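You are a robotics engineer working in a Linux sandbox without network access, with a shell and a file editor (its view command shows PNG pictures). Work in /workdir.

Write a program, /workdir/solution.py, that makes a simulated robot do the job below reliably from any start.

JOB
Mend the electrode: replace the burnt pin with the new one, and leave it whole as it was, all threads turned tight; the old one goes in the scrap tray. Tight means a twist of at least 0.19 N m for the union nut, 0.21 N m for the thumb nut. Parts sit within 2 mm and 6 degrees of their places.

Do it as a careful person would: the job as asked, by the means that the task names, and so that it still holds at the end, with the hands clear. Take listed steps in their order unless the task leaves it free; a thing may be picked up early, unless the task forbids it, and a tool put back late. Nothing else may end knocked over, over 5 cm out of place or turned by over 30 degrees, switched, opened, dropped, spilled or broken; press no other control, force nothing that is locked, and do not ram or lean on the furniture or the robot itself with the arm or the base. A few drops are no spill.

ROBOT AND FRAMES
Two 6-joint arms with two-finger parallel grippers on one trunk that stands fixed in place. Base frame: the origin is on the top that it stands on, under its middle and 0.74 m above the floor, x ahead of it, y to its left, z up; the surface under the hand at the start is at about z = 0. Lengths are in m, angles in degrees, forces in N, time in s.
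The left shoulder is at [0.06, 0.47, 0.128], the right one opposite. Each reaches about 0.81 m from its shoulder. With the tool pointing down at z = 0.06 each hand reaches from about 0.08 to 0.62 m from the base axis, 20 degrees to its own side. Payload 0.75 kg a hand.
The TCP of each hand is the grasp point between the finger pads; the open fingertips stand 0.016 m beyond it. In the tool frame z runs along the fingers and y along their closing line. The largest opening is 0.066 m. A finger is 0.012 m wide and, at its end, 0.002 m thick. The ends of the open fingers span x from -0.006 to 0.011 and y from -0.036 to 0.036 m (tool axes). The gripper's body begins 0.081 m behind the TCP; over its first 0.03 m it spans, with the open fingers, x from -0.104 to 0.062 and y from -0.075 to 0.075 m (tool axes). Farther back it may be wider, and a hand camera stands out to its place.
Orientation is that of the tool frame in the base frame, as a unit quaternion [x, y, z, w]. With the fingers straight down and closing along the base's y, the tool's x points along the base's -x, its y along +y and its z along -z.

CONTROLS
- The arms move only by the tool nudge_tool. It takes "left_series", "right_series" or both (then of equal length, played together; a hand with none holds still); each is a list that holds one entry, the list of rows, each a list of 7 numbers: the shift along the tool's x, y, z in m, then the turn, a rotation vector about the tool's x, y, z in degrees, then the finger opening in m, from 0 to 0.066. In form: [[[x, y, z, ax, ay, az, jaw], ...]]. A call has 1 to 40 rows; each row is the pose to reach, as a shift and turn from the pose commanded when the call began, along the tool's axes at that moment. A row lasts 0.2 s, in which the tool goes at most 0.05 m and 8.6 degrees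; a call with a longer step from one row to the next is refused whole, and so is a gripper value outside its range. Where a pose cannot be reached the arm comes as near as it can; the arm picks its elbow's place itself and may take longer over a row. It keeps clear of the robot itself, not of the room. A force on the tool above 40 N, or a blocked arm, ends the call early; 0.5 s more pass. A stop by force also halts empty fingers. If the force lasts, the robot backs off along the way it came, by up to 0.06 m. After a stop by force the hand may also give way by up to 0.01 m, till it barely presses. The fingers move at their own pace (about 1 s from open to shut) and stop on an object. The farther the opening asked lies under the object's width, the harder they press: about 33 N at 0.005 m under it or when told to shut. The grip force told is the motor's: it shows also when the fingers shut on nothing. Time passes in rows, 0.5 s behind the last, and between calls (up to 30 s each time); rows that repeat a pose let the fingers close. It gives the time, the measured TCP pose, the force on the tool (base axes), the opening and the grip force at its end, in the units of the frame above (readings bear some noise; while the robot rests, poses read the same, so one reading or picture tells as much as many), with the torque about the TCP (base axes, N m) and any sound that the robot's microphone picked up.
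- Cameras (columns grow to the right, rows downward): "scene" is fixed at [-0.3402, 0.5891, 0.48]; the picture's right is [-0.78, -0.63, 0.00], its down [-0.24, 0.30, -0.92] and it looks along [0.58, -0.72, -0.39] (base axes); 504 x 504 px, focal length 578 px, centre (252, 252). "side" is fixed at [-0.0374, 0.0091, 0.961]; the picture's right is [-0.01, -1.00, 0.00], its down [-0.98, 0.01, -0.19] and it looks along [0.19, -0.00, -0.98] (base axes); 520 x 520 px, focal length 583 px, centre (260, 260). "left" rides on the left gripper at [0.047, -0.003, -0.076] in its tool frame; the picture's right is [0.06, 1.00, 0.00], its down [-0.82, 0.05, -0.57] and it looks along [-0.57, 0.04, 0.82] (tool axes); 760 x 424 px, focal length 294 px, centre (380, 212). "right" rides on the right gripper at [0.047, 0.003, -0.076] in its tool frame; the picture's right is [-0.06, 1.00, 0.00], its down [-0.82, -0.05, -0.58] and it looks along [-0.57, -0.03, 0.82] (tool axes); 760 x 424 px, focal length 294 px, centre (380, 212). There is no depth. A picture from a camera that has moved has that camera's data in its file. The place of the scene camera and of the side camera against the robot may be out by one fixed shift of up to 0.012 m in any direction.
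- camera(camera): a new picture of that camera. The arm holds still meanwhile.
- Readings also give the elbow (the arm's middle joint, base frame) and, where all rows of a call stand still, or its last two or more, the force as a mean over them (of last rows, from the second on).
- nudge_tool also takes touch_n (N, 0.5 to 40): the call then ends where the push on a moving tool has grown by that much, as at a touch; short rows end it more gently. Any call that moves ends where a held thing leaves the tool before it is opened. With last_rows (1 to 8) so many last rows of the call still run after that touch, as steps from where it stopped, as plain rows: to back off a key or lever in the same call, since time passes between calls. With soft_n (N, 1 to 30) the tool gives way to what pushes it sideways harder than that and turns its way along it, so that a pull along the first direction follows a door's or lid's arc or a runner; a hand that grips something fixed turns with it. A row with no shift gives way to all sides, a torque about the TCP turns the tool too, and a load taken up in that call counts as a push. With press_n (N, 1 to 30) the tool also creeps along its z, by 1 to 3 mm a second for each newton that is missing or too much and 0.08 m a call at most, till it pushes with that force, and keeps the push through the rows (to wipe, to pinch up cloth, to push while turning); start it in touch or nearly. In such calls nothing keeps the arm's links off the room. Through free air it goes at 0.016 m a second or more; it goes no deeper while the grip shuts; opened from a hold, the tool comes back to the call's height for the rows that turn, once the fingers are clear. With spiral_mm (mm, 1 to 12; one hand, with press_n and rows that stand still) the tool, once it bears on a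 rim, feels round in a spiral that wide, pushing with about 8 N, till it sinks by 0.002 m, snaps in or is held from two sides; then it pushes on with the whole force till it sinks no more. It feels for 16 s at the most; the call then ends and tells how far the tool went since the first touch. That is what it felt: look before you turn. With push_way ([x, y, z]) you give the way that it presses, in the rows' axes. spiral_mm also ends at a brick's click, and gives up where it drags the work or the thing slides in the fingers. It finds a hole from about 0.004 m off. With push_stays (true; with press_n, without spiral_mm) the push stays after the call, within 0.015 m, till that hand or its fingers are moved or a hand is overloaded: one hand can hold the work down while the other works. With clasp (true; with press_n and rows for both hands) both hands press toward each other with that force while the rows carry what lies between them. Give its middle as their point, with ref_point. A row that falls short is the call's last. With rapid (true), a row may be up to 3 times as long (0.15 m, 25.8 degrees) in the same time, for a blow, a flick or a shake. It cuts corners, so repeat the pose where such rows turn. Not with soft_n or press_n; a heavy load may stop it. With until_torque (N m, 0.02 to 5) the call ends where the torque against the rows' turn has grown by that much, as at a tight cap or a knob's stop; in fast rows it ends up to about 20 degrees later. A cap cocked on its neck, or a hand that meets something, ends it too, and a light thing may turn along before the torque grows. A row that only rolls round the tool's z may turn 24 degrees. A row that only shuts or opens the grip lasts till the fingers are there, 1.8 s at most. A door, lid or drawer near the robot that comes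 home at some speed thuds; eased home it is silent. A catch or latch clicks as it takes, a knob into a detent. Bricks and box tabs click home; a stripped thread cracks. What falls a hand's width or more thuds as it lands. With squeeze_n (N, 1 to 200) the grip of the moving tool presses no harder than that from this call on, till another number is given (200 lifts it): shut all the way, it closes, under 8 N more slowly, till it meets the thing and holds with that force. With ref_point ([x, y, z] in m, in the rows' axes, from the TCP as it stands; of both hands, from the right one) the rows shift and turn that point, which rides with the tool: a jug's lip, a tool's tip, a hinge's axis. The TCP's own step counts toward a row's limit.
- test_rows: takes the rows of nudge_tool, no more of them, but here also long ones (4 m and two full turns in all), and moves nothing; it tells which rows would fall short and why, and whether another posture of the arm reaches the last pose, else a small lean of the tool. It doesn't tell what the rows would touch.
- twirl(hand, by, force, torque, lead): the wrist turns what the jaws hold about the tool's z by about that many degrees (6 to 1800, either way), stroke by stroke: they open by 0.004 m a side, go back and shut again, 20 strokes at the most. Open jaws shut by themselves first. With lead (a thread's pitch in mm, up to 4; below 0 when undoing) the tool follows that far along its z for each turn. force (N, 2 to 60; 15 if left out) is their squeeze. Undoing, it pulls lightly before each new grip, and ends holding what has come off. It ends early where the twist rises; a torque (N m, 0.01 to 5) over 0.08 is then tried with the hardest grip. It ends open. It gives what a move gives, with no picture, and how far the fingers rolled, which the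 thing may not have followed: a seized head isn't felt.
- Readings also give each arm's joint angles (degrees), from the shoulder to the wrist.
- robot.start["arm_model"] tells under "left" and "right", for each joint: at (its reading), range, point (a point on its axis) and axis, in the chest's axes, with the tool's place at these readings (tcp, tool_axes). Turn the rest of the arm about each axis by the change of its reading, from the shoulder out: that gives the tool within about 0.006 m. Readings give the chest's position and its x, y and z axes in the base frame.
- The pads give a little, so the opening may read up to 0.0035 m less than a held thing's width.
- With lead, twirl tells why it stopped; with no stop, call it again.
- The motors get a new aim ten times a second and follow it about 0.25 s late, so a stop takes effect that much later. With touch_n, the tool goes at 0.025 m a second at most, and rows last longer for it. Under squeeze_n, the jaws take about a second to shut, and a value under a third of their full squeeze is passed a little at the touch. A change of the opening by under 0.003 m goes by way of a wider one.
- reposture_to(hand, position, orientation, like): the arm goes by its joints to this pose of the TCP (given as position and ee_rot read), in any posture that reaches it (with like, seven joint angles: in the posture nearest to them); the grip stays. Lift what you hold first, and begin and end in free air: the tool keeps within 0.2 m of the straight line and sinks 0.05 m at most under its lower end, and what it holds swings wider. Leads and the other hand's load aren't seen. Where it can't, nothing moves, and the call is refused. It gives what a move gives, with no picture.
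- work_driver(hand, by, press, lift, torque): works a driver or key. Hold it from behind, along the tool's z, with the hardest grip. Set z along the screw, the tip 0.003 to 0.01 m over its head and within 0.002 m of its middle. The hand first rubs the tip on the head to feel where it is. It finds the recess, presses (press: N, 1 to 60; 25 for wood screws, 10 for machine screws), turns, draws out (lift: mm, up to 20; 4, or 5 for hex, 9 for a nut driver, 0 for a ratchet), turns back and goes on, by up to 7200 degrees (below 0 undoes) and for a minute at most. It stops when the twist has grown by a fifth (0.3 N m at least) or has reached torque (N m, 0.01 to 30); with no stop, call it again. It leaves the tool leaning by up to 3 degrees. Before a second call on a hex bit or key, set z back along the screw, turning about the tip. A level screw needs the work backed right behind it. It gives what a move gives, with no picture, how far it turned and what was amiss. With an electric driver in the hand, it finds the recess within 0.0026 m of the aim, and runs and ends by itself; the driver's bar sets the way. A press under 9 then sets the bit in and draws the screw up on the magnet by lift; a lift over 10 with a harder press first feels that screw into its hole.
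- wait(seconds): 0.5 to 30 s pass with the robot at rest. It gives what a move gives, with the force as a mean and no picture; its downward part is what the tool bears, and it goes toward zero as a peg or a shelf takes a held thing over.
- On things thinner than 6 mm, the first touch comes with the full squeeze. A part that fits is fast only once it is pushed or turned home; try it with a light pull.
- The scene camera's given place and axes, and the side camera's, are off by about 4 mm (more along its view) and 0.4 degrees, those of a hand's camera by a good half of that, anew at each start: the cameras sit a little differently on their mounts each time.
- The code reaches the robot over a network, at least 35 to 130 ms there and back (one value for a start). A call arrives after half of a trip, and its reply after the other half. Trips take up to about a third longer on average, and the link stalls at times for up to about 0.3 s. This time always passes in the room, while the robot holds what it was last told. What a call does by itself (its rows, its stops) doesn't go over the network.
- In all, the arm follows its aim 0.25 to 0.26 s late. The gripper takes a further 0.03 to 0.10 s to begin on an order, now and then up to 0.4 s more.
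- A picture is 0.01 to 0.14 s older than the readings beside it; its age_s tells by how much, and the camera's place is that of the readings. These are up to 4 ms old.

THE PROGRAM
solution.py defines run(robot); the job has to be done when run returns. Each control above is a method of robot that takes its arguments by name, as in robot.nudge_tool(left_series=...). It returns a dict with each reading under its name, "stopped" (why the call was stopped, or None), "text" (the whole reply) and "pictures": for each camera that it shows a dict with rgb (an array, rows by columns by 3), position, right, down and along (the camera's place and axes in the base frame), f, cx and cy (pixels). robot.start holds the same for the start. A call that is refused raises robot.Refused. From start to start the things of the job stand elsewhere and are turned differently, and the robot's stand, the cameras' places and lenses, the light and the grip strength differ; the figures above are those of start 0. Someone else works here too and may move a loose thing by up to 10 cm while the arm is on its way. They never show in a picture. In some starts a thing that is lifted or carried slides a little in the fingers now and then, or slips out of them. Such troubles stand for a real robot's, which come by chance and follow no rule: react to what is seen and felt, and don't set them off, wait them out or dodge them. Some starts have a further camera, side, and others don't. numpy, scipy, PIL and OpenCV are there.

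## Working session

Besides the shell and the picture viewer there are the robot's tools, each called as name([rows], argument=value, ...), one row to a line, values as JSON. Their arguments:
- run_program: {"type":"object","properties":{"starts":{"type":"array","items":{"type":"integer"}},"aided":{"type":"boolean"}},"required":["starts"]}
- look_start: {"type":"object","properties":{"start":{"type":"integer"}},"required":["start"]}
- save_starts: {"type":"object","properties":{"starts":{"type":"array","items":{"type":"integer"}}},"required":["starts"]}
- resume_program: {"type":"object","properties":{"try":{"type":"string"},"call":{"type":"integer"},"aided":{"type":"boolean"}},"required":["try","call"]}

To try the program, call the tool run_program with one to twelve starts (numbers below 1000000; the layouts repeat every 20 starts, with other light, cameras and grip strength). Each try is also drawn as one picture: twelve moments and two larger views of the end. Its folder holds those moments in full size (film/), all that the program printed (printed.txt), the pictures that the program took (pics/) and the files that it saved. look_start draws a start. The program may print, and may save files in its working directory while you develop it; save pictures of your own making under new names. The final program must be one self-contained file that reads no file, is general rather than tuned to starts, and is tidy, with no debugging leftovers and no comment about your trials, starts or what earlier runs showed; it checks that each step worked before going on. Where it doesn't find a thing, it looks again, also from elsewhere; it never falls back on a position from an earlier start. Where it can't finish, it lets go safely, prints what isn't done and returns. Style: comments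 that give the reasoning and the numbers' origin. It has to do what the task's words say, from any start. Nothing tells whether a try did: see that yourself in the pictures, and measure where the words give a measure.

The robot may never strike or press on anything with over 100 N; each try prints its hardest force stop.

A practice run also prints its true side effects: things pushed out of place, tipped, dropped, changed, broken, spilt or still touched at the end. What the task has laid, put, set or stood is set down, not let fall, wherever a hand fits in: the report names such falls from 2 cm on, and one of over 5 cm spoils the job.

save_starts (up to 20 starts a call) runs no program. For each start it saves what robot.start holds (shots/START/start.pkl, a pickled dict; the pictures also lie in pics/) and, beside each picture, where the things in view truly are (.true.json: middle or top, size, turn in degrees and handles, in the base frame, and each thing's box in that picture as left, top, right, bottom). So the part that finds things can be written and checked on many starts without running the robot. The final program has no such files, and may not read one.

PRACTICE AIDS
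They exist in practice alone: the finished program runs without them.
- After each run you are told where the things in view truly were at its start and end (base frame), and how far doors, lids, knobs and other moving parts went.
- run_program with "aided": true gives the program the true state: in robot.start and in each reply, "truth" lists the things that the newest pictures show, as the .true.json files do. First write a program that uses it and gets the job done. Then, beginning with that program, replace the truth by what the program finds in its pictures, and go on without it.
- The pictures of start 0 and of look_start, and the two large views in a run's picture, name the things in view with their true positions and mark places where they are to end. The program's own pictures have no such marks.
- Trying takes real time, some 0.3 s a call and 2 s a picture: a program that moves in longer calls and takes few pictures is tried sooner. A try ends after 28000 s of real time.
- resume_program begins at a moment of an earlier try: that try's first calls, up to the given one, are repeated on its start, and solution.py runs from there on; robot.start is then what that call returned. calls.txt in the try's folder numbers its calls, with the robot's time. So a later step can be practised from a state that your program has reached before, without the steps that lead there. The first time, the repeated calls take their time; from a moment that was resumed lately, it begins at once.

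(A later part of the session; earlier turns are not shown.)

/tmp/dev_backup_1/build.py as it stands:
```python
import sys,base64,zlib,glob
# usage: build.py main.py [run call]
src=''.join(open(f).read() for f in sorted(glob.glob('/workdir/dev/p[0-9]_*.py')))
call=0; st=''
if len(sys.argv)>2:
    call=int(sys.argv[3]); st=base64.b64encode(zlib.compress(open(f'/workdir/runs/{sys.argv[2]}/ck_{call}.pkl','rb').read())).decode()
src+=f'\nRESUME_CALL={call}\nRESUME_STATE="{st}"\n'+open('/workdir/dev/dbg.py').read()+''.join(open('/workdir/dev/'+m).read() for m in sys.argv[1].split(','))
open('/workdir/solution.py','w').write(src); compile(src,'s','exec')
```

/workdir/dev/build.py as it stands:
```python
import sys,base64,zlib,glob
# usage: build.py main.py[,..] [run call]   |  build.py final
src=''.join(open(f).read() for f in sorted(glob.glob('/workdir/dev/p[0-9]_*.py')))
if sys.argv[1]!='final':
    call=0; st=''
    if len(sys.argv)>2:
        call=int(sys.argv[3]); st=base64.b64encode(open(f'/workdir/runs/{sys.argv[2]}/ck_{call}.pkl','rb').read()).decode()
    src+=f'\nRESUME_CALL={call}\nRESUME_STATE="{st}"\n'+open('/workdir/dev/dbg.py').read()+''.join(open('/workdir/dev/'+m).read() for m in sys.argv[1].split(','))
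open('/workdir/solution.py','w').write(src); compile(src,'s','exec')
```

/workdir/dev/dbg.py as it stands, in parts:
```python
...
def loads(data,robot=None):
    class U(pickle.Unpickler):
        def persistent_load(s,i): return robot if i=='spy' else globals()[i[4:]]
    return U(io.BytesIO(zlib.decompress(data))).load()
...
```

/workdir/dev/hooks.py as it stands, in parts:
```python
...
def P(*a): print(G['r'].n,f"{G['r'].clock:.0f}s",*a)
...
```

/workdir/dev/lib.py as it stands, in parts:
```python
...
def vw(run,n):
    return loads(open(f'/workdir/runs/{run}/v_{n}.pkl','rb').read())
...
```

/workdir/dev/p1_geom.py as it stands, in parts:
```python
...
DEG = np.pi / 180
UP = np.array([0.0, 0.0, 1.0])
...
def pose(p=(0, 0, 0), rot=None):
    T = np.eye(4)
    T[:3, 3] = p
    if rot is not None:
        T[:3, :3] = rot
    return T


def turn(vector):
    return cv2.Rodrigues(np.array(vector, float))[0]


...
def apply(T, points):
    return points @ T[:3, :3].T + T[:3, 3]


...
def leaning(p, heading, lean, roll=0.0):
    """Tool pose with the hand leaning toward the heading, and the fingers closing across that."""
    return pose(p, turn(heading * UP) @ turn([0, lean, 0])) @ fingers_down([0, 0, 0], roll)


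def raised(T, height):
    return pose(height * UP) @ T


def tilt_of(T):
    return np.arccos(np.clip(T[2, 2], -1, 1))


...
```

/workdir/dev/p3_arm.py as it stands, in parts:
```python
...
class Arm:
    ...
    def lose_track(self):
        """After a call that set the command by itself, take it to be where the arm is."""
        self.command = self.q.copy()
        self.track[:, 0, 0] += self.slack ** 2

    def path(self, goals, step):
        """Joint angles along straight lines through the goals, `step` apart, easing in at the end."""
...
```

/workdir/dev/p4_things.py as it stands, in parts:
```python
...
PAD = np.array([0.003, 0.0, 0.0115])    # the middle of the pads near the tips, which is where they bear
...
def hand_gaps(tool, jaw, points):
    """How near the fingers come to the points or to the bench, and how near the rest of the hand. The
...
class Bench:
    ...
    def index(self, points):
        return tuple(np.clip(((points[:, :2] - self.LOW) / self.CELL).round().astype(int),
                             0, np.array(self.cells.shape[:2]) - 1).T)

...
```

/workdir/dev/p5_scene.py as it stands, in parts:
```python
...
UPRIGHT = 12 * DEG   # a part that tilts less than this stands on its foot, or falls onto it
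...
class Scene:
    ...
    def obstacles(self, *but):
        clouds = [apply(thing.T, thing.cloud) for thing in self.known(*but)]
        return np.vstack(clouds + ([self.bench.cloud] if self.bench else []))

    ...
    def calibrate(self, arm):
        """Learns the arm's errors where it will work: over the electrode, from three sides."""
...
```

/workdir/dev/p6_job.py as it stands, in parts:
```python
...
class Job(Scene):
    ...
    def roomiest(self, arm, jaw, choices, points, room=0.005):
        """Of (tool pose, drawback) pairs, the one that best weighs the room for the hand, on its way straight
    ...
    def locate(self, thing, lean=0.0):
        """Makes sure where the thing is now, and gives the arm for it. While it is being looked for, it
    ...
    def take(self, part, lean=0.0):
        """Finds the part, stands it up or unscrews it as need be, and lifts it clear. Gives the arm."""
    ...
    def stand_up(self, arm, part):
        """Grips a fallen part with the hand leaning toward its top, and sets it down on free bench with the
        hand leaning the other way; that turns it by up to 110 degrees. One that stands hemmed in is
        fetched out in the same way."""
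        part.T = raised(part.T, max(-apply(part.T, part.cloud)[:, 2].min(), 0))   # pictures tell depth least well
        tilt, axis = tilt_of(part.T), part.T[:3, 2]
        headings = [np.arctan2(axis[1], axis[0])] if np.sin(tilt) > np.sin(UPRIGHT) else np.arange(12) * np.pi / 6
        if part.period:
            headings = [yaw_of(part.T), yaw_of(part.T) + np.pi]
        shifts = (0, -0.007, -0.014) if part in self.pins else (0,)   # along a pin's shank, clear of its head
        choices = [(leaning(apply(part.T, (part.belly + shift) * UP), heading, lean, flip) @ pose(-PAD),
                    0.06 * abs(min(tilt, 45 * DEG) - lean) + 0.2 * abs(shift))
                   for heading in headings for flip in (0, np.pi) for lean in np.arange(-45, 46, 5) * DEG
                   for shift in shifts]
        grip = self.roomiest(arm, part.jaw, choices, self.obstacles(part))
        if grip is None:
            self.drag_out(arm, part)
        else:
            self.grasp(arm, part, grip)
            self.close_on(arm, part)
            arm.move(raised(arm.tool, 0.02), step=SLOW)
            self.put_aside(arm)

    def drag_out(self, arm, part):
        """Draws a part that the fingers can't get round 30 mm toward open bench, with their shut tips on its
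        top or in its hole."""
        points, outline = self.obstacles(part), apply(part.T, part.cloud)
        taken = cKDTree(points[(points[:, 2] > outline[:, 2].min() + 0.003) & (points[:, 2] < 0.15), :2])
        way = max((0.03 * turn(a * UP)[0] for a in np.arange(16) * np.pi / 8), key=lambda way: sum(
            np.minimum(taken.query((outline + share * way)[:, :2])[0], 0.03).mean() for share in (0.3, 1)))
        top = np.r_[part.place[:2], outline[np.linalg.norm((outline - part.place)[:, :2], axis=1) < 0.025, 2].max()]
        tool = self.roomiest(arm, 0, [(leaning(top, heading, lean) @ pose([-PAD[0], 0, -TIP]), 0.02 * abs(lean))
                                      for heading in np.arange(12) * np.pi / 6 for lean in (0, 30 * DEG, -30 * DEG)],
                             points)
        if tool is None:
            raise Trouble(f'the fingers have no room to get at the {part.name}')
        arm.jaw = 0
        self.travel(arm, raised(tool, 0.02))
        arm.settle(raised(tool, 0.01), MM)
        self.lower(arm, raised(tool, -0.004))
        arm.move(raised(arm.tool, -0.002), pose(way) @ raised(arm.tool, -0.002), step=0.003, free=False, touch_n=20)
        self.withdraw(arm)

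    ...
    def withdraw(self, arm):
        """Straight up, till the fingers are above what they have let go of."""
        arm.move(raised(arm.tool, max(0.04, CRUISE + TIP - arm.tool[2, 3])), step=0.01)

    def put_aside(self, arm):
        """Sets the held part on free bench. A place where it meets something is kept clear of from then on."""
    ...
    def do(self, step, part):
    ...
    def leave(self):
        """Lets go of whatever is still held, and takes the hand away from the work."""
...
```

```bash
cd /workdir; head -70 runs/032_start32/dev.txt | cut -c1-200; ls runs/032_start32 | head -100; cat dev/lib.py; cat dev/pv.py
```

```text
15 32s sight left 0.73 420 [5.9 1.3 0.9]
15 32s sight left 0.77 501 [ 0.  -0.4  0.4]
15 32s sight right 0.68 423 [-0.1 -0.2  0.1]
15 32s sight right 0.71 501 [ 0.1 -0.1  0.1]
15 32s surveyed scrap tray at [  41.8 -260.7   13.7] tilt 0.0 err [ 1.8 -0.7 -0.3] true tilt 0 yaw 93.0 new pin at [ 39.4 192.8  37. ] tilt 0.0 err [-0.6  2.8  0. ] true tilt 0 yaw 90.0
checkpoint 15
15 32s ===== 0
18 50s sight left 0.81 697 [-3.4 -2.  -0.6]
20 55s sight left 0.79 669 [-0.1  0.5 -0.1]
22 59s sight left 0.80 715 [-0.3 -0.1  0.1]
22 59s calibrated left zero [ 0.1 -0.  -0.9  0.  -0.9  2.1] jig in base [105.   -1.6] by trunk [99.3  0.1]
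24 63s measure True 0.80 118 new pin at [ 41.7 190.3  36.7] tilt 0.7 err [ 1.7  0.3 -0.3] true tilt 0 yaw 90.0 moved [ 2.  -2.3 -0.3]
28 70s measure True 0.92 169 new pin at [ 42.9 189.6  36.7] tilt 0.6 err [ 2.9 -0.4 -0.3] true tilt 0 yaw 90.0 moved [ 1.1 -0.9 -0.1]
29 71s closed left new pin 8.9 yaw 0 lean 0 belly [ 1.4 -0.   4.6]
31 76s DROP new pin at [ 42.3 191.6  97.4] tilt 0.6 err [ 2.3 -0.4 -0.6] true tilt 1 yaw 90.0
dropped new pin; trying again
34 81s SEARCH new pin at [ 42.4 191.4  97.5] tilt 0.6 err [  4.4 101.4  90.5] true tilt 94 yaw -81.0
38 88s inspect False [ 42.  191.5  39.7] 
44 110s inspect True [36.1 96.8 19.3] new pin at [38.2 91.6  5.8] tilt 94.2 err [ 0.2  1.6 -1.2] true tilt 94 yaw -81.0
46 116s measure True 0.78 107 new pin at [38.4 91.5  5.4] tilt 94.5 err [ 0.4  1.5 -1.6] true tilt 94 yaw -81.0 moved [ 0.1 -0.1 -0.2]
46 116s STAND_UP new pin at [38.4 91.5  5.4] tilt 94.5 err [ 0.4  1.5 -1.6] true tilt 94 yaw -81.0
46 116s DRAG new pin at [38.4 91.5  6.4] tilt 94.5 err [ 0.4  1.5 -0.6] true tilt 94 yaw -81.0
50 131s lower 0.00018033375609088215 entry miss [-0.5  0.2] end miss [-0.3  1.  -0.2] F [-0.5, -0.4, 0.8]
52 138s stood new pin at [38.4 91.5  6.4] tilt 94.5 err [ 1.4 -3.5  0.4] true tilt 94 yaw -81.0
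52 138s SEARCH new pin at [38.4 91.5  6.4] tilt 94.5 err [ 1.4 -3.5  0.4] true tilt 94 yaw -81.0
57 153s inspect False [71.2 94.2 38. ] 
63 175s inspect True [33.1 97.4 19.4] new pin at [37.8 96.1  4.1] tilt 96.0 err [ 0.8  1.1 -1.9] true tilt 94 yaw -81.0
65 180s measure True 0.76 115 new pin at [37.9 95.5  3.9] tilt 96.1 err [ 0.9  0.5 -2.1] true tilt 94 yaw -81.0 moved [ 0.  -0.5 -0.1]
65 180s STAND_UP new pin at [37.9 95.5  3.9] tilt 96.1 err [ 0.9  0.5 -2.1] true tilt 94 yaw -81.0
65 180s DRAG new pin at [37.9 95.5  7.1] tilt 96.1 err [0.9 0.5 1.1] true tilt 94 yaw -81.0
68 195s lower -0.001642722576809974 entry miss [ 0.8 -0.1] end miss [0.5 0.1 1.6] F [-1.3, -3.5, -1.9]
70 202s stood new pin at [37.9 95.5  7.1] tilt 96.1 err [ 2.9 -3.5  1.1] true tilt 94 yaw -94.0
70 202s SEARCH new pin at [37.9 95.5  7.1] tilt 96.1 err [ 2.9 -3.5  1.1] true tilt 94 yaw -94.0
75 217s inspect False [ 70.3 100.6  33. ] 
81 239s inspect True [ 34.  102.    6.4] new pin at [ 34.6 101.1   7.8] tilt 90.8 err [-0.4  2.1  1.8] true tilt 94 yaw -94.0
83 244s measure True 0.60 110 new pin at [ 34.6 101.6   7.8] tilt 90.9 err [-0.4  2.6  1.8] true tilt 94 yaw -94.0 moved [-0.1  0.8  0. ]
83 244s STAND_UP new pin at [ 34.6 101.6   7.8] tilt 90.9 err [-0.4  2.6  1.8] true tilt 94 yaw -94.0
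83 244s DRAG new pin at [ 34.6 101.6   7.8] tilt 90.9 err [-0.4  2.6  1.8] true tilt 94 yaw -94.0
86 258s lower -0.0016947719487793306 entry miss [-0.5  0.3] end miss [-0.3 -0.1  1.7] F [1.3, 0.4, -1.0]
88 266s stood new pin at [ 34.6 101.6   7.8] tilt 90.9 err [-0.4  3.6  1.8] true tilt 94 yaw -94.0
88 266s SEARCH new pin at [ 34.6 101.6   7.8] tilt 90.9 err [-0.4  3.6  1.8] true tilt 94 yaw -94.0
93 281s inspect False [ 66.5 109.9  33. ] 
99 302s inspect True [ 33.3 101.7   6.3] new pin at [ 35.9 100.    5. ] tilt 93.4 err [ 0.9  2.  -1. ] true tilt 94 yaw -94.0
101 307s measure True 0.66 109 new pin at [ 35.3 100.2   5.1] tilt 93.3 err [ 0.3  2.2 -0.9] true tilt 94 yaw -94.0 moved [-0.8  1.4  0.1]
101 307s STAND_UP new pin at [ 35.3 100.2   5.1] tilt 93.3 err [ 0.3  2.2 -0.9] true tilt 94 yaw -94.0
101 307s DRAG new pin at [ 35.3 100.2   6.4] tilt 93.3 err [0.3 2.2 0.4] true tilt 94 yaw -94.0
104 321s lower -0.0005471520887587907 entry miss [-0.2  0. ] end miss [0.5 0.6 0.5] F [-1.0, -3.3, 0.1]
106 329s stood new pin at [ 35.3 100.2   6.4] tilt 93.3 err [1.3 0.2 0.4] true tilt 94 yaw 124.0
106 329s SEARCH new pin at [ 35.3 100.2   6.4] tilt 93.3 err [1.3 0.2 0.4] true tilt 94 yaw 124.0
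111 344s inspect False [ 67.1 108.6  33. ] 
117 365s inspect True [ 32.7 103.2   6.3] new pin at [ 33.4 102.8   8.6] tilt 88.9 err [-0.6  2.8  2.6] true tilt 94 yaw 124.0
119 370s measure True 0.60 110 new pin at [ 33.2 103.2   8.5] tilt 88.9 err [-0.8  3.2  2.5] true tilt 94 yaw 124.0 moved [-0.2  0.7 -0.1]
119 370s STAND_UP new pin at [ 33.2 103.2   8.5] tilt 88.9 err [-0.8  3.2  2.5] true tilt 94 yaw 124.0
119 370s DRAG new pin at [ 33.2 103.2   8.5] tilt 88.9 err [-0.8  3.2  2.5] true tilt 94 yaw 124.0
123 386s lower -0.0011266933092244531 entry miss [0.  0.7] end miss [-0.4  0.6  1.1] F [0.6, 0.3, -0.4]
125 394s stood new pin at [ 33.2 103.2   8.5] tilt 88.9 err [-0.8  2.2  1.5] true tilt 94 yaw 116.0
125 394s SEARCH new pin at [ 33.2 103.2   8.5] tilt 88.9 err [-0.8  2.2  1.5] true tilt 94 yaw 116.0
130 408s inspect False [ 65. 112.  33.] 
136 429s inspect True [ 32.2 103.8   6.4] new pin at [ 33.4 103.4   7.5] tilt 91.1 err [-0.6  2.4  0.5] true tilt 94 yaw 116.0
138 435s measure True 0.60 108 new pin at [ 33.2 103.8   7.5] tilt 91.1 err [-0.8  2.8  0.5] true tilt 94 yaw 116.0 moved [-0.3  0.7 -0. ]
138 435s STAND_UP new pin at [ 33.2 103.8   7.5] tilt 91.1 err [-0.8  2.8  0.5] true tilt 94 yaw 116.0
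138 435s DRAG new pin at [ 33.2 103.8   7.5] tilt 91.1 err [-0.8  2.8  0.5] true tilt 94 yaw 116.0
141 449s lower -0.0005823197035801815 entry miss [ 0.3 -0.7] end miss [0.1 0.3 0.6] F [-0.9, -2.1, 0.2]
143 456s stood new pin at [ 33.2 103.8   7.5] tilt 91.1 err [-1.8  5.8  0.5] true tilt 94 yaw -95.0
143 456s SEARCH new pin at [ 33.2 103.8   7.5] tilt 91.1 err [-1.8  5.8  0.5] true tilt 94 yaw -95.0
148 471s inspect False [ 64.8 113.3  33. ] 
154 493s inspect True [ 33.5 100.8   6.2] new pin at [36.7 98.6  3. ] tilt 95.5 err [ 1.7  0.6 -4. ] true tilt 94 yaw -95.0
156 499s measure True 0.58 106 new pin at [35.7 99.3  3.3] tilt 95.4 err [ 0.7  1.3 -3.7] true tilt 94 yaw -95.0 moved [-1.1  1.2  0.2]
156 499s STAND_UP new pin at [35.7 99.3  3.3] tilt 95.4 err [ 0.7  1.3 -3.7] true tilt 94 yaw -95.0
156 499s DRAG new pin at [35.7 99.3  6.8] tilt 95.4 err [ 0.7  1.3 -0.2] true tilt 94 yaw -95.0
calls.txt
ck_15.pkl
dev.txt
film
film.png
log.pkl
pics
printed.txt
solution.py
v_101.pkl
v_109.pkl
v_11.pkl
v_111.pkl
v_113.pkl
v_115.pkl
v_117.pkl
v_119.pkl
v_128.pkl
v_13.pkl
v_130.pkl
v_132.pkl
v_134.pkl
v_136.pkl
v_138.pkl
v_146.pkl
v_148.pkl
v_15.pkl
v_150.pkl
v_152.pkl
v_154.pkl
v_156.pkl
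v_166.pkl
v_168.pkl
v_170.pkl
v_172.pkl
v_174.pkl
v_176.pkl
v_18.pkl
v_184.pkl
v_186.pkl
v_188.pkl
v_190.pkl
v_192.pkl
v_194.pkl
v_20.pkl
v_202.pkl
v_204.pkl
v_206.pkl
v_208.pkl
v_210.pkl
v_212.pkl
v_22.pkl
v_220.pkl
v_222.pkl
v_224.pkl
v_226.pkl
v_228.pkl
v_230.pkl
v_238.pkl
v_24.pkl
v_240.pkl
v_242.pkl
v_244.pkl
v_246.pkl
v_248.pkl
v_257.pkl
v_259.pkl
v_261.pkl
v_263.pkl
v_265.pkl
v_267.pkl
v_269.pkl
v_271.pkl
v_28.pkl
v_280.pkl
v_282.pkl
v_284.pkl
v_286.pkl
v_288.pkl
v_290.pkl
v_292.pkl
v_294.pkl
v_36.pkl
v_38.pkl
v_4.pkl
v_40.pkl
v_42.pkl
v_44.pkl
v_46.pkl
v_55.pkl
v_57.pkl
v_59.pkl
v_6.pkl
v_61.pkl
v_63.pkl
v_65.pkl
v_73.pkl
v_75.pkl
v_77.pkl
v_79.pkl
import pickle,sys,glob
import numpy as np
for f in sorted(glob.glob('/workdir/dev/p[0-9]_*.py')): exec(open(f).read())
RESUME_CALL=0
exec(open('/workdir/dev/dbg.py').read())
def vw(run,n):
    return loads(open(f'/workdir/runs/{run}/v_{n}.pkl','rb').read())
def vlist(run): return sorted(int(f.split('_')[-1][:-4]) for f in glob.glob(f'/workdir/runs/{run}/v_*.pkl'))
def log(run): return pickle.load(open(f'/workdir/runs/{run}/log.pkl','rb'))
def mkview(d):
    w=View(dict(rgb=d['rgb'],f=d['f'],cx=380,cy=212)); w.mask_fingers(inv(d['lens']),d['opening']); return w
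def crop(view,items,c,half=70,sc=3,label=''):
    im=cv2.resize(view.rgb[...,::-1],None,fx=sc,fy=sc,interpolation=cv2.INTER_CUBIC)
    for k,(shape,T) in enumerate(items):
        P,_=view.visible_edges(T,shape,[o for j,o in enumerate(items) if j!=k])
        for u in view.project(apply(T,P)): cv2.circle(im,tuple(((u+.5)*sc-.5).round().astype(int).tolist()),1,[(0,255,0),(255,0,255),(255,255,0),(0,255,255)][k%4],-1)
    im=np.pad(im,((half*sc*2,)*2,(half*sc*2,)*2,(0,0))); u,v=(np.clip(c,-half,[760+half,424+half]).astype(int)+2*half)*sc
    im=im[v-half*sc:v+half*sc,u-half*sc:u+half*sc].copy(); cv2.putText(im,str(label),(3,14),0,.5,(0,255,255))
    return im
def sheet(ims,cols,name='/tmp/m.png'):
    ims=list(ims)
    while len(ims)%cols: ims.append(ims[0]*0)
    cv2.imwrite(name,np.vstack([np.hstack(ims[i:i+cols]) for i in range(0,len(ims),cols)]))
import sys; sys.path.insert(0,'/workdir/dev')
from lib import *
# pv.py run cols scale n1 n2 ...
run=sys.argv[1]; sc=float(sys.argv[3]); ims=[]
for n in sys.argv[4:]:
    im=cv2.resize(vw(run,n)['rgb'][...,::-1],None,fx=sc,fy=sc,interpolation=cv2.INTER_AREA); cv2.putText(im,n,(3,14),0,.5,(0,255,255)); ims.append(im)
sheet(ims,int(sys.argv[2]))
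```

```bash
cd /workdir; cat > dev/o16.py <<'E'
import sys; sys.path.insert(0,'/workdir/dev')
from lib import *
run='032_start32'
job,k,jg=loads(open(f'/workdir/runs/{run}/ck_15.pkl','rb').read())
for n in (46,65,83,101,119,212,248,271,294):
    d=vw(run,n)
    for t,(name,T) in zip(job.things,d['things']): t.T=T
    arm=[a for a in job.arms if a.name==d['arm']][0]; arm.errors=d['errors']; arm.q=d['q']
    part=job.new_pin
    part.T = raised(part.T, max(-apply(part.T, part.cloud)[:, 2].min(), 0))
    tilt, axis = tilt_of(part.T), part.T[:3, 2]
    heading=np.arctan2(axis[1], axis[0])
    pts=job.obstacles(part)
    print(n,'head',part.T[:3,3]*1000,'heading',round(heading/DEG))
    for shift in (0,-.007,-.014,-.021,-.027,-.04):
        ch=[(leaning(apply(part.T, (part.belly + shift) * UP), heading, lean, flip) @ pose(-PAD),0.06*abs(45*DEG-lean)) for flip in (0,np.pi) for lean in np.arange(-45, 46, 5) * DEG]
        g=job.roomiest(arm,part.jaw,ch,pts)
        best=max((np.min([hand_gaps(raised(t,h),part.jaw,pts) for h in np.arange(0,.08,.015)],axis=0) for t,_ in ch),key=lambda x:min(x[0]+.004,x[1]))
        print('   ',shift,None if g is None else round(180-tilt_of(g)/DEG),best*1000)
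E
python3 dev/o16.py
```

```text
46 head [ 70.3 106.8   8.7] heading -177
    0 None [-7.2 -7.1]
    -0.007 None [-5.6 -6.1]
    -0.014 None [-9.2 -5.8]
    -0.021 None [-3.8 -4.4]
    -0.027 None [-2.7 -5. ]
    -0.04 None [-8.7 -1.7]
65 head [ 69.7 113.5  10.5] heading -173
    0 None [-6.6 -4.2]
    -0.007 None [-7.2 -3.9]
    -0.014 None [-6.1 -1.8]
    -0.021 None [-5.6 -0.3]
    -0.027 None [-4.6 -0.7]
    -0.04 None [-4.6 -2.6]
83 head [ 66.2 121.7   8.3] heading -167
    0 None [-5.6 -0.9]
    -0.007 None [-0.5 -0.3]
    -0.014 None [-0.  -0.3]
    -0.021 None [-0.  -0.3]
    -0.027 None [-4.9 -0.7]
    -0.04 None [-4.8  1.7]
101 head [ 67.5 119.8   8.3] heading -169
    0 None [-7.6 -2.6]
    -0.007 None [-1.8 -1.3]
    -0.014 None [-1.2 -1.2]
    -0.021 None [-0.8 -1.2]
    -0.027 None [-5.  -0.4]
    -0.04 None [-4.7  0.9]
119 head [ 64.9 124.    7.9] heading -166
    0 None [-4.9  0.2]
    -0.007 None [-0.1  1.1]
    -0.014 None [0.2 1.1]
    -0.021 None [0.5 0.7]
    -0.027 None [-4.8  1. ]
    -0.04 None [-2.5  1.9]
212 head [ 65.1 122.9   8.2] heading -166
    0 None [-6.8 -2.1]
    -0.007 None [-1.5 -0.8]
    -0.014 None [-0.9  0.5]
    -0.021 None [-0.8 -0.1]
    -0.027 None [-0.  -0.4]
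    -0.04 None [-3.6  1.2]
248 head [ 53.6 133.6   8.5] heading -159
    0 None [ 5.  -0.5]
    -0.007 None [4.1 1.2]
    -0.014 None [5.9 2.9]
    -0.021 None [6.6 3.9]
    -0.027 None [7.1 2.1]
    -0.04 None [6.9 3. ]
271 head [ 35.6 134.7   8.8] heading -160
    0 None [3.8 0.9]
    -0.007 None [4.7 0.9]
    -0.014 None [5.6 0.9]
    -0.021 None [6.7 1.9]
    -0.027 None [7.  2.9]
    -0.04 5 [8.  6.3]
294 head [  8.7 130.    8.3] heading -161
    0 None [3.3 1.9]
    -0.007 None [4.6 1.6]
    -0.014 None [5.2 3.8]
    -0.021 None [5.  3.7]
    -0.027 None [5.6 3.2]
    -0.04 None [7.4 3.1]
```

```bash
cd /workdir; sed -n 28,37p runs/032_start32/calls.txt | cut -c1-150
python3 - <<'E'
p='/workdir/dev/p6_job.py'; s=open(p).read()
a=s.index("        shifts = (0, -0.007, -0.014) if part in self.pins")
b=s.index("        grip = self.roomiest(arm, part.jaw, choices, self.obstacles(part))\n        if grip is None:\n            self.drag_out")
s=s[:a]+'''        shifts = (0, -0.01, -0.02) if part in self.pins else (0,)   # along a pin's shank, clear of its head
        # Close by something, the hand can bank round a round part that lies, and come down off its middle:
        # of the 7 mm that each finger has to spare, 2 mm are enough.
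        banks = (0, -20 * DEG, 20 * DEG) if len(headings) == 1 else (0,)
        choices = [(pose(apply(part.T, (part.belly + shift) * UP), turn(bank * axis))
                    @ leaning([0, 0, 0], heading, lean, flip) @ pose([0, aside, 0] - PAD),
                    0.06 * abs(min(tilt, 45 * DEG) - lean) + 0.2 * abs(shift) + 0.03 * abs(bank) + 2 * abs(aside))
                   for heading, flip, lean, shift, bank, aside in itertools.product(
                       headings, (0, np.pi), np.arange(-45, 46, 7.5) * DEG, shifts, banks, (0, -0.005, 0.005))]
'''+s[b:]
old='''        tool = self.roomiest(arm, 0, [(leaning(top'''
new='''        if np.sin(tilt_of(part.T)) > np.sin(UPRIGHT):
            top -= way / 0.03 * 0.35 * part.width
        tool = self.roomiest(arm, 0, [(leaning(top'''
assert old in s; s=s.replace(old,new)
old='''        """Draws a part that the fingers can't get round 30 mm toward open bench, with their shut tips on its
        top or in its hole."""'''
new='''        """Draws a part that the fingers can't get round 30 mm toward open bench, with their shut tips on its
        top or in its hole. On one that lies they come down behind its top, which rolls it out ahead of them."""'''
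assert old in s; s=s.replace(old,new)
open(p,'w').write(s)
E
cat > dev/t_res.py <<'E'
def main(robot,job,first):
    for arm in job.arms:
        arm.take(robot.start); arm.lose_track()
    arm=job.busy=job.arms[0]; job.withdraw(arm); job.calibrate(arm)
    job.new_pin.astray=True
    def step(part):
        if robot.clock>650: raise RuntimeError('long')
        arm=job.take(part)
        job.put_aside(arm); job.locate(part)
    job.do(step,job.new_pin)
    job.leave(); P('DONE')
E
cp runs/032_start32/ck_15.pkl runs/032_start32/ck_33.pkl
python3 dev/build.py hooks.py,t_drop.py,t_res.py 032_start32 33 && echo built
```

```text
28 69.8 s camera
29 71.2 s nudge_tool
30 73.6 s nudge_tool
31 75.6 s nudge_tool
32 77.4 s nudge_tool
33 78.8 s nudge_tool
34 81.2 s nudge_tool
35 83.4 s nudge_tool
36 83.5 s camera
37 87.8 s nudge_tool
built
```

resume_program(try="032_start32", call=33, aided=true)

```text
start 32: the program ran to its end; ended at 341 s after 94 calls; force stops 1, the hardest at 50 N; side effects: none; picture: runs/033_start32/film.png
truly, at the start (base frame, m): new pin middle [0.04, 0.19, 0.037], turned 90.0 degrees; copper electrode face middle [0.1, 0.0, 0.074], turned 90.0 degrees; spatter guard middle [0.1, 0.0, 0.077], turned 90.0 degrees; union nut middle [0.1, 0.0, 0.061], turned 90.0 degrees; thumb nut middle [0.1, -0.058, 0.091], turned 90.0 degrees; thumb nut middle [0.1, 0.058, 0.091], turned 90.0 degrees; burnt pin middle [0.1, 0.0, 0.073], turned 90.0 degrees; scrap tray top [0.04, -0.26, 0.004], turned 93.0 degrees; scrap tray middle [0.04, -0.26, 0.014], turned 93.0 degrees
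truly, at the end (base frame, m): new pin middle [0.184, 0.222, 0.033], turned 157.0 degrees; copper electrode face middle [0.1, 0.0, 0.074], turned 90.0 degrees; spatter guard middle [0.1, 0.0, 0.077], turned 90.0 degrees; union nut middle [0.1, 0.0, 0.061], turned 90.0 degrees; thumb nut middle [0.1, -0.058, 0.091], turned 90.0 degrees; thumb nut middle [0.1, 0.058, 0.091], turned 90.0 degrees; burnt pin middle [0.1, 0.0, 0.073], turned 90.0 degrees; scrap tray top [0.04, -0.26, 0.004], turned 93.0 degrees; scrap tray middle [0.04, -0.26, 0.014], turned 93.0 degrees
2 retries; 4 searches; 126 337s measure True 0.96 141 new pin at [188.  219.4  33.1] tilt 0.5 err [ 4.  | 127 341s DONE | real 343 cpu 72
```

```bash
cd /workdir; cut -c1-190 runs/033_start32/dev.txt
```

```text
36 85s sight left 0.81 697 [-3.2 -2.  -0.7]
38 91s sight left 0.78 653 [-0.3  0.5 -0.3]
40 94s sight left 0.79 727 [-0.1 -0.3 -0. ]
40 94s calibrated left zero [ 0.1  0.1 -1.   0.1 -0.9  1.9] jig in base [104.8  -1.8] by trunk [99.3  0.1]
40 94s SEARCH new pin at [ 39.4 192.8  37. ] tilt 0.0 err [  1.4 102.8  30. ] true tilt 94 yaw -81.0
44 103s inspect False [ 39.4 192.8  39.7] 
50 126s inspect True [37.9 89.7  6.1] new pin at [38.1 90.7  5.9] tilt 94.4 err [ 0.1  0.7 -1.1] true tilt 94 yaw -81.0
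52 133s measure True 0.81 108 new pin at [38.3 91.1  5.9] tilt 94.5 err [ 0.3  1.1 -1.1] true tilt 94 yaw -81.0 moved [ 0.3 -0.7  0.1]
52 133s STAND_UP new pin at [38.3 91.1  5.9] tilt 94.5 err [ 0.3  1.1 -1.1] true tilt 94 yaw -81.0
60 STOPPED stopped in row 1 (left hand): the force on the tool passed its limit at 50 N (the readings
the fingers did not close on the new pin; trying again
62 162s SEARCH new pin at [38.3 91.1  6.4] tilt 94.5 err [1.3 0.1 0.4] true tilt 94 yaw -83.0
66 169s inspect False [71. 94. 38.] 
72 192s inspect True [35.5 93.6  6.2] new pin at [35.3 94.5 13.8] tilt 77.6 err [-1.7  3.5  7.8] true tilt 94 yaw -83.0
74 199s measure True 0.71 115 new pin at [35.3 95.6 13.7] tilt 77.6 err [-1.7  4.6  7.7] true tilt 94 yaw -83.0 moved [ 0.   0.6 -0.1]
74 199s STAND_UP new pin at [35.3 95.6 13.7] tilt 77.6 err [-1.7  4.6  7.7] true tilt 94 yaw -83.0
the fingers did not close on the new pin; trying again
80 222s SEARCH new pin at [35.3 95.6 14.7] tilt 77.6 err [-1.7  4.6  8.7] true tilt 94 yaw -83.0
84 230s inspect False [67.5 96.5 33. ] 
90 252s inspect True [33.3 94.3 19.4] new pin at [36.4 92.4  7.9] tilt 90.3 err [-0.6  1.4  1.9] true tilt 94 yaw -83.0
92 258s measure True 0.77 106 new pin at [36.9 92.8  7.6] tilt 90.4 err [-0.1  1.8  1.6] true tilt 94 yaw -83.0 moved [ 0.5  0.4 -0.3]
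92 258s STAND_UP new pin at [36.9 92.8  7.6] tilt 90.4 err [-0.1  1.8  1.6] true tilt 94 yaw -83.0
100 282s closed left new pin 8.6 yaw 0 lean 48 belly [ 3.6  0.  12.4]
104 294s hold 0.40 60 belly [ 4.6 -0.1 14.6] shift [ 1.  -0.1  2.2] turn [-0.3 -0.2 -0.4] new pin at [186.4 225.4  39.3] tilt 1.0 err [ 3.4 -3.6  3.3] true tilt 0 yaw 157.0
106 STOPPED stopped in row 4 (left hand): the force on the tool changed by as much as was asked; the c
107 STOPPED stopped in row 3 (left hand): the force on the tool changed by as much as was asked; the c
107 300s lower 0.002881093752114587 entry miss [ 1.5 -0.2] end miss [ 1.5 -0.9 -2.9] F [1.7, -4.0, 2.6]
109 304s stood new pin at [186.  221.3  36. ] tilt 0.6 err [ 3.  -2.7  3. ] true tilt 0 yaw 157.0
109 304s SEARCH new pin at [186.  221.3  36. ] tilt 0.6 err [ 3.  -2.7  3. ] true tilt 0 yaw 157.0
113 312s inspect True [185.8 221.5  33. ] new pin at [186.2 221.4  33. ] tilt 0.5 err [ 3.2 -2.6 -0. ] true tilt 0 yaw 157.0
115 318s measure True 0.90 141 new pin at [186.4 221.5  32.9] tilt 0.4 err [ 3.4 -2.5 -0.1] true tilt 0 yaw 157.0 moved [ 0.2  0.  -0.1]
117 322s measure True 0.97 204 new pin at [187.1 221.8  33.2] tilt 0.4 err [ 4.1 -2.2  0.2] true tilt 0 yaw 157.0 moved [0.8 0.2 0.4]
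118 324s closed left new pin 8.9 yaw 0 lean 0 belly [2.1 0.  5.8]
121 328s hold 0.53 119 belly [1.9 0.  5.9] shift [-0.2  0.   0. ] turn [-0.3  0.3 -0. ] new pin at [188.7 219.4  48.5] tilt 0.3 err [ 4.7 -2.6  0.5] true tilt 1 yaw 157.0
122 331s lower -9.436754137327752e-05 entry miss [-1.   1.1] end miss [-1.   0.7  0.1] F [3.5, -5.8, 4.4]
126 337s measure True 0.96 141 new pin at [188.  219.4  33.1] tilt 0.5 err [ 4.  -2.6  0.1] true tilt 0 yaw 157.0 moved [-1.1 -0.3  0.2]
127 341s DONE
real 343 cpu 72
```

```bash
cd /workdir; cat /tmp/l.py; python3 /tmp/l.py 033_start32 left 52 62 | cut -c1-220;  python3 /tmp/l.py 033_start32 left 74 80 | cut -c1-220; python3 dev/pv.py 033_start32 2 0.9 52 72 74 92
```

```text
import pickle,sys
run,arm,a,b=sys.argv[1:5]
L=pickle.load(open(f'/workdir/runs/{run}/log.pkl','rb'))
for n,name,k,r in L:
    if int(a)<=n<=int(b) and name=='nudge_tool': print(n,{a:(b if 'series' not in a else len(b[0])) for a,b in k.items()},r[arm+'_position'],r[arm+'_joint angles'],r[arm+'_force'],r[arm+'_opening'],(r['stopped'] or '')[:20])
53 {'left_series': 24} [0.0456, 0.1028, 0.0522] [99.1, 3.0, 0.0, 125.0, -20.8, 37.8, 117.4] [1.8, 1.8, -0.7] 0.0244 
54 {'left_series': 11, 'touch_n': 25} [0.0455, 0.1021, 0.0158] [99.3, 8.1, 0.0, 127.3, -25.6, 31.2, 123.0] [2.2, 12.5, 6.4] 0.0248 
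55 {'left_series': 4, 'touch_n': 25} [0.0455, 0.1019, 0.0158] [99.2, 8.0, 0.0, 127.4, -25.5, 30.9, 122.6] [-0.3, 6.2, 12.0] 0.0251 
56 {'left_series': 4, 'touch_n': 25} [0.0456, 0.102, 0.0157] [99.2, 8.0, 0.0, 127.5, -25.6, 30.8, 122.8] [1.4, 9.4, 15.0] 0.0251 
57 {'left_series': 4, 'touch_n': 25} [0.0456, 0.1017, 0.0158] [99.1, 8.0, 0.0, 127.4, -25.1, 30.8, 122.0] [0.7, 10.0, 19.5] 0.0257 
58 {'left_series': 4, 'touch_n': 25} [0.0456, 0.1016, 0.0158] [99.3, 8.1, 0.0, 127.4, -25.8, 31.0, 123.0] [-0.1, 15.0, 23.9] 0.0257 
59 {'left_series': 4, 'touch_n': 25} [0.0457, 0.1018, 0.0157] [99.1, 8.1, 0.0, 127.3, -25.1, 30.9, 122.3] [1.1, 14.6, 24.2] 0.0254 
60 {'left_series': 2} [0.0437, 0.1, 0.0146] [99.2, 8.3, 0.0, 127.4, -25.6, 30.0, 123.3] [0.2, -2.1, -3.1] 0.0178 stopped in row 1 (le
61 {'left_series': 2} [0.0447, 0.0997, 0.0164] [99.3, 8.2, 0.0, 127.1, -25.7, 30.7, 122.8] [0.5, 0.2, 0.1] 0.0271 
62 {'left_series': 13} [0.0449, 0.1026, 0.0882] [99.4, -0.8, 0.0, 121.5, -18.4, 45.4, 113.3] [-0.7, -2.1, 2.0] 0.0277 
75 {'left_series': 26} [0.0276, 0.1015, 0.0665] [117.9, 19.4, 0.0, 110.7, -48.0, 75.3, 154.3] [-3.1, -5.9, -0.3] 0.0241 
76 {'left_series': 11, 'touch_n': 25} [0.0277, 0.1037, 0.0265] [118.0, 24.4, 0.0, 112.5, -49.5, 70.9, 159.2] [3.7, 6.6, 0.3] 0.0241 
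77 {'left_series': 4, 'touch_n': 25} [0.0264, 0.1025, 0.0261] [118.0, 24.6, 0.0, 112.0, -49.3, 70.9, 159.2] [-0.1, 0.8, -0.8] 0.0241 
78 {'left_series': 2} [0.0264, 0.1024, 0.0262] [118.0, 24.6, 0.0, 112.0, -49.3, 70.9, 159.2] [-1.8, -0.5, -1.3] 0.0 
79 {'left_series': 2} [0.0265, 0.1023, 0.0263] [118.0, 24.6, 0.0, 112.0, -49.3, 70.9, 159.1] [-3.0, -5.0, -2.5] 0.0099 
80 {'left_series': 12} [0.0257, 0.1019, 0.0909] [118.1, 16.6, 0.0, 109.3, -47.1, 78.2, 150.7] [-4.1, -7.6, -1.2] 0.0099 
```

View /tmp/m.png

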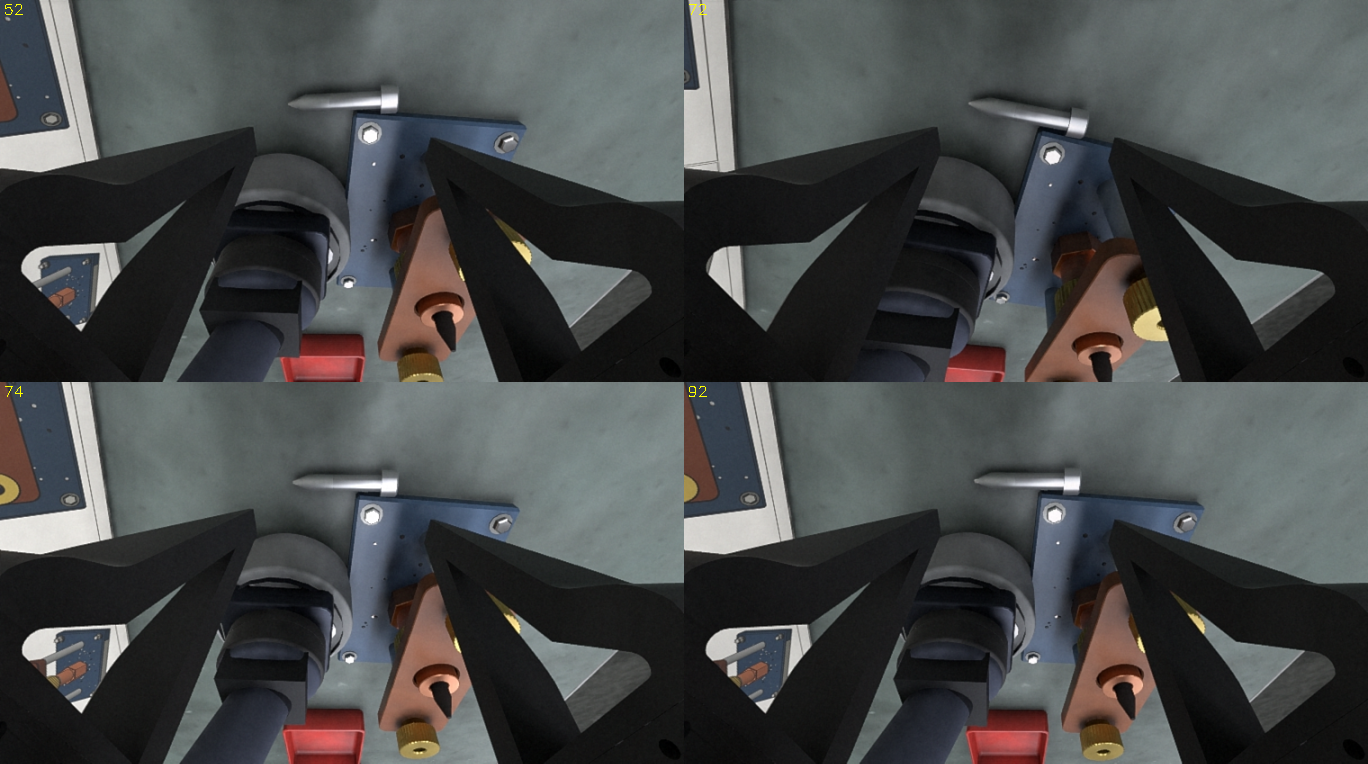

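```bash
cd /workdir; python3 dev/build.py hooks.py && echo built
```

```text
built
```

run_program(starts=[53,54,45,41,57,42], aided=true)

```text
start 53: the program ran to its end; ended at 1056 s after 438 calls; force stops 0; side effects: none; picture: runs/034_start53/film.png
truly, at the start (base frame, m): new pin middle [0.21, -0.19, 0.037], turned -90.0 degrees; copper electrode face middle [0.15, 0.0, 0.074], turned -90.0 degrees; spatter guard middle [0.15, 0.0, 0.077], turned -90.0 degrees; union nut middle [0.15, 0.0, 0.061], turned -90.0 degrees; thumb nut middle [0.15, 0.058, 0.091], turned -90.0 degrees; thumb nut middle [0.15, -0.058, 0.091], turned -90.0 degrees; burnt pin middle [0.15, 0.0, 0.073], turned -90.0 degrees; scrap tray top [0.21, 0.26, 0.004], turned -87.0 degrees; leaflet middle [0.358, -0.111, 0.133], turned -97.0 degrees; scrap tray middle [0.21, 0.26, 0.014], turned -87.0 degrees
truly, at the end (base frame, m): new pin middle [0.15, 0.0, 0.073], turned 150.0 degrees; copper electrode face middle [0.15, 0.0, 0.074], turned -90.0 degrees; spatter guard middle [0.15, 0.0, 0.077], turned -90.0 degrees; union nut middle [0.15, 0.0, 0.061], turned 74.0 degrees; thumb nut middle [0.15, 0.058, 0.091], turned 175.0 degrees; thumb nut middle [0.15, -0.058, 0.091], turned 110.0 degrees; burnt pin middle [0.208, 0.262, 0.037], turned -94.0 degrees; scrap tray top [0.21, 0.26, 0.004], turned -87.0 degrees; scrap tray middle [0.21, 0.26, 0.014], turned -87.0 degrees; leaflet middle [0.358, -0.111, 0.133], turned -97.0 degrees
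0 retries; 0 searches; 437 1052s measure True 0.91 131 burnt pin at [208.7 262.1  38.3] tilt 0.1 err [0 | 438 1056s DONE | real 1313 cpu 48

start 54: the program ran to its end; ended at 1115 s after 459 calls; force stops 0; side effects: none; picture: runs/034_start54/film.png
truly, at the start (base frame, m): new pin middle [0.21, -0.19, 0.037], turned -90.0 degrees; copper electrode face middle [0.15, 0.0, 0.074], turned -90.0 degrees; spatter guard middle [0.15, 0.0, 0.077], turned -90.0 degrees; union nut middle [0.15, 0.0, 0.061], turned -90.0 degrees; thumb nut middle [0.15, 0.058, 0.091], turned -90.0 degrees; thumb nut middle [0.15, -0.058, 0.091], turned -90.0 degrees; burnt pin middle [0.15, 0.0, 0.073], turned -90.0 degrees; scrap tray top [0.152, 0.155, 0.004], turned -159.0 degrees; leaflet middle [0.377, 0.106, 0.133], turned -81.0 degrees; scrap tray middle [0.152, 0.155, 0.014], turned -159.0 degrees
truly, at the end (base frame, m): new pin middle [0.15, 0.0, 0.073], turned -92.0 degrees; copper electrode face middle [0.15, 0.0, 0.074], turned -90.0 degrees; spatter guard middle [0.15, 0.0, 0.077], turned -90.0 degrees; union nut middle [0.15, 0.0, 0.061], turned 64.0 degrees; thumb nut middle [0.15, 0.058, 0.091], turned 113.0 degrees; thumb nut middle [0.15, -0.058, 0.091], turned 174.0 degrees; burnt pin middle [0.153, 0.155, 0.037], turned -91.0 degrees; scrap tray top [0.152, 0.155, 0.004], turned -159.0 degrees; scrap tray middle [0.152, 0.155, 0.014], turned -159.0 degrees; leaflet middle [0.377, 0.106, 0.133], turned -81.0 degrees
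0 retries; 0 searches; 458 1111s measure True 0.91 123 burnt pin at [152.1 154.8  37.4] tilt 0.3 err [- | 459 1115s DONE | real 1363 cpu 48

start 45: the program ran to its end; ended at 1271 s after 482 calls; force stops 0; side effects: nutel nut on the floor; picture: runs/034_start45/film.png
truly, at the start (base frame, m): new pin middle [0.09, 0.19, 0.037], turned 90.0 degrees; copper electrode face middle [0.15, 0.0, 0.074], turned 90.0 degrees; spatter guard middle [0.15, 0.0, 0.077], turned 90.0 degrees; union nut middle [0.15, 0.0, 0.061], turned 90.0 degrees; thumb nut middle [0.15, -0.058, 0.091], turned 90.0 degrees; thumb nut middle [0.15, 0.058, 0.091], turned 90.0 degrees; burnt pin middle [0.15, 0.0, 0.073], turned 90.0 degrees; scrap tray top [0.09, -0.26, 0.004], turned 93.0 degrees; scrap tray middle [0.09, -0.26, 0.014], turned 93.0 degrees
truly, at the end (base frame, m): new pin middle [0.15, 0.0, 0.073], turned 89.0 degrees; copper electrode face middle [0.15, 0.0, 0.074], turned 85.0 degrees; spatter guard middle [0.15, 0.0, 0.077], turned 90.0 degrees; union nut middle [0.15, 0.0, 0.061], turned -102.0 degrees; thumb nut middle [0.117, -0.139, 0.009], turned -144.0 degrees; thumb nut middle [5.74, -4.128, -0.726], turned 146.0 degrees; burnt pin middle [0.089, -0.262, 0.037], turned 89.0 degrees; scrap tray top [0.09, -0.26, 0.004], turned 93.0 degrees; scrap tray middle [0.09, -0.26, 0.014], turned 93.0 degrees
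5 retries; 4 searches; <run_path>.Trouble: gave up on the thumb nut | real 1482 cpu 83

start 41: the program ran to its end; ended at 1106 s after 461 calls; force stops 0; side effects: none; picture: runs/034_start41/film.png
truly, at the start (base frame, m): new pin middle [0.04, 0.19, 0.037], turned 90.0 degrees; copper electrode face middle [0.1, 0.0, 0.074], turned 90.0 degrees; spatter guard middle [0.1, 0.0, 0.077], turned 90.0 degrees; union nut middle [0.1, 0.0, 0.061], turned 90.0 degrees; thumb nut middle [0.1, -0.058, 0.091], turned 90.0 degrees; thumb nut middle [0.1, 0.058, 0.091], turned 90.0 degrees; burnt pin middle [0.1, 0.0, 0.073], turned 90.0 degrees; scrap tray top [0.04, -0.26, 0.004], turned 93.0 degrees; scrap tray middle [0.04, -0.26, 0.014], turned 93.0 degrees
truly, at the end (base frame, m): new pin middle [0.1, 0.0, 0.073], turned 89.0 degrees; copper electrode face middle [0.1, 0.0, 0.074], turned 89.0 degrees; spatter guard middle [0.1, 0.0, 0.077], turned 90.0 degrees; union nut middle [0.1, 0.0, 0.061], turned 159.0 degrees; thumb nut middle [0.1, -0.058, 0.091], turned -2.0 degrees; thumb nut middle [0.1, 0.058, 0.091], turned 1.0 degrees; burnt pin middle [0.041, -0.262, 0.037], turned 90.0 degrees; scrap tray top [0.04, -0.26, 0.004], turned 93.0 degrees; scrap tray middle [0.04, -0.26, 0.014], turned 93.0 degrees
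0 retries; 1 searches; 460 1102s measure True 0.93 125 burnt pin at [  39.1 -260.8   37.6] tilt 0.5 err | 461 1106s DONE | real 1343 cpu 55

start 57: the program ran to its end; ended at 1082 s after 439 calls; force stops 0; side effects: none; picture: runs/034_start57/film.png
truly, at the start (base frame, m): new pin middle [0.04, 0.19, 0.037], turned 90.0 degrees; copper electrode face middle [0.1, 0.0, 0.074], turned 90.0 degrees; spatter guard middle [0.1, 0.0, 0.077], turned 90.0 degrees; union nut middle [0.1, 0.0, 0.061], turned 90.0 degrees; thumb nut middle [0.1, -0.058, 0.091], turned 90.0 degrees; thumb nut middle [0.1, 0.058, 0.091], turned 90.0 degrees; burnt pin middle [0.1, 0.0, 0.073], turned 90.0 degrees; scrap tray top [0.04, -0.26, 0.004], turned 93.0 degrees; scrap tray middle [0.04, -0.26, 0.014], turned 93.0 degrees
truly, at the end (base frame, m): new pin middle [0.1, 0.0, 0.073], turned 89.0 degrees; copper electrode face middle [0.1, 0.0, 0.074], turned 90.0 degrees; spatter guard middle [0.1, 0.0, 0.077], turned 90.0 degrees; union nut middle [0.1, 0.0, 0.061], turned -109.0 degrees; thumb nut middle [0.1, -0.058, 0.091], turned -2.0 degrees; thumb nut middle [0.1, 0.058, 0.091], turned -46.0 degrees; burnt pin middle [0.04, -0.261, 0.037], turned 91.0 degrees; scrap tray top [0.04, -0.26, 0.004], turned 93.0 degrees; scrap tray middle [0.04, -0.26, 0.014], turned 93.0 degrees; leaflet middle [-0.202, -0.12, 0.133], turned 79.0 degrees
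0 retries; 1 searches; 438 1077s measure True 0.93 132 burnt pin at [  40.1 -261.4   37.7] tilt 0.6 err | 439 1082s DONE | real 1356 cpu 54

start 42: the program ran to its end; ended at 1076 s after 427 calls; force stops 0; side effects: none; picture: runs/034_start42/film.png
truly, at the start (base frame, m): new pin middle [0.21, -0.19, 0.037], turned -90.0 degrees; copper electrode face middle [0.15, 0.0, 0.074], turned -90.0 degrees; spatter guard middle [0.15, 0.0, 0.077], turned -90.0 degrees; union nut middle [0.15, 0.0, 0.061], turned -90.0 degrees; thumb nut middle [0.15, 0.058, 0.091], turned -90.0 degrees; thumb nut middle [0.15, -0.058, 0.091], turned -90.0 degrees; burnt pin middle [0.15, 0.0, 0.073], turned -90.0 degrees; scrap tray top [0.21, 0.26, 0.004], turned -87.0 degrees; leaflet middle [0.452, 0.028, 0.133], turned -92.0 degrees; scrap tray middle [0.21, 0.26, 0.014], turned -87.0 degrees
truly, at the end (base frame, m): new pin middle [0.15, 0.0, 0.073], turned -90.0 degrees; copper electrode face middle [0.15, 0.0, 0.074], turned -91.0 degrees; spatter guard middle [0.15, 0.0, 0.077], turned -90.0 degrees; union nut middle [0.15, 0.0, 0.061], turned 73.0 degrees; thumb nut middle [0.15, 0.058, 0.091], turned 172.0 degrees; thumb nut middle [0.15, -0.058, 0.091], turned 176.0 degrees; burnt pin middle [0.209, 0.262, 0.037], turned -90.0 degrees; scrap tray top [0.21, 0.26, 0.004], turned -87.0 degrees; scrap tray middle [0.21, 0.26, 0.014], turned -87.0 degrees; leaflet middle [0.452, 0.028, 0.133], turned -92.0 degrees
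0 retries; 0 searches; 426 1073s measure True 0.88 130 burnt pin at [208.1 263.   36. ] tilt 0.3 err [- | 427 1076s DONE | real 1334 cpu 46
```

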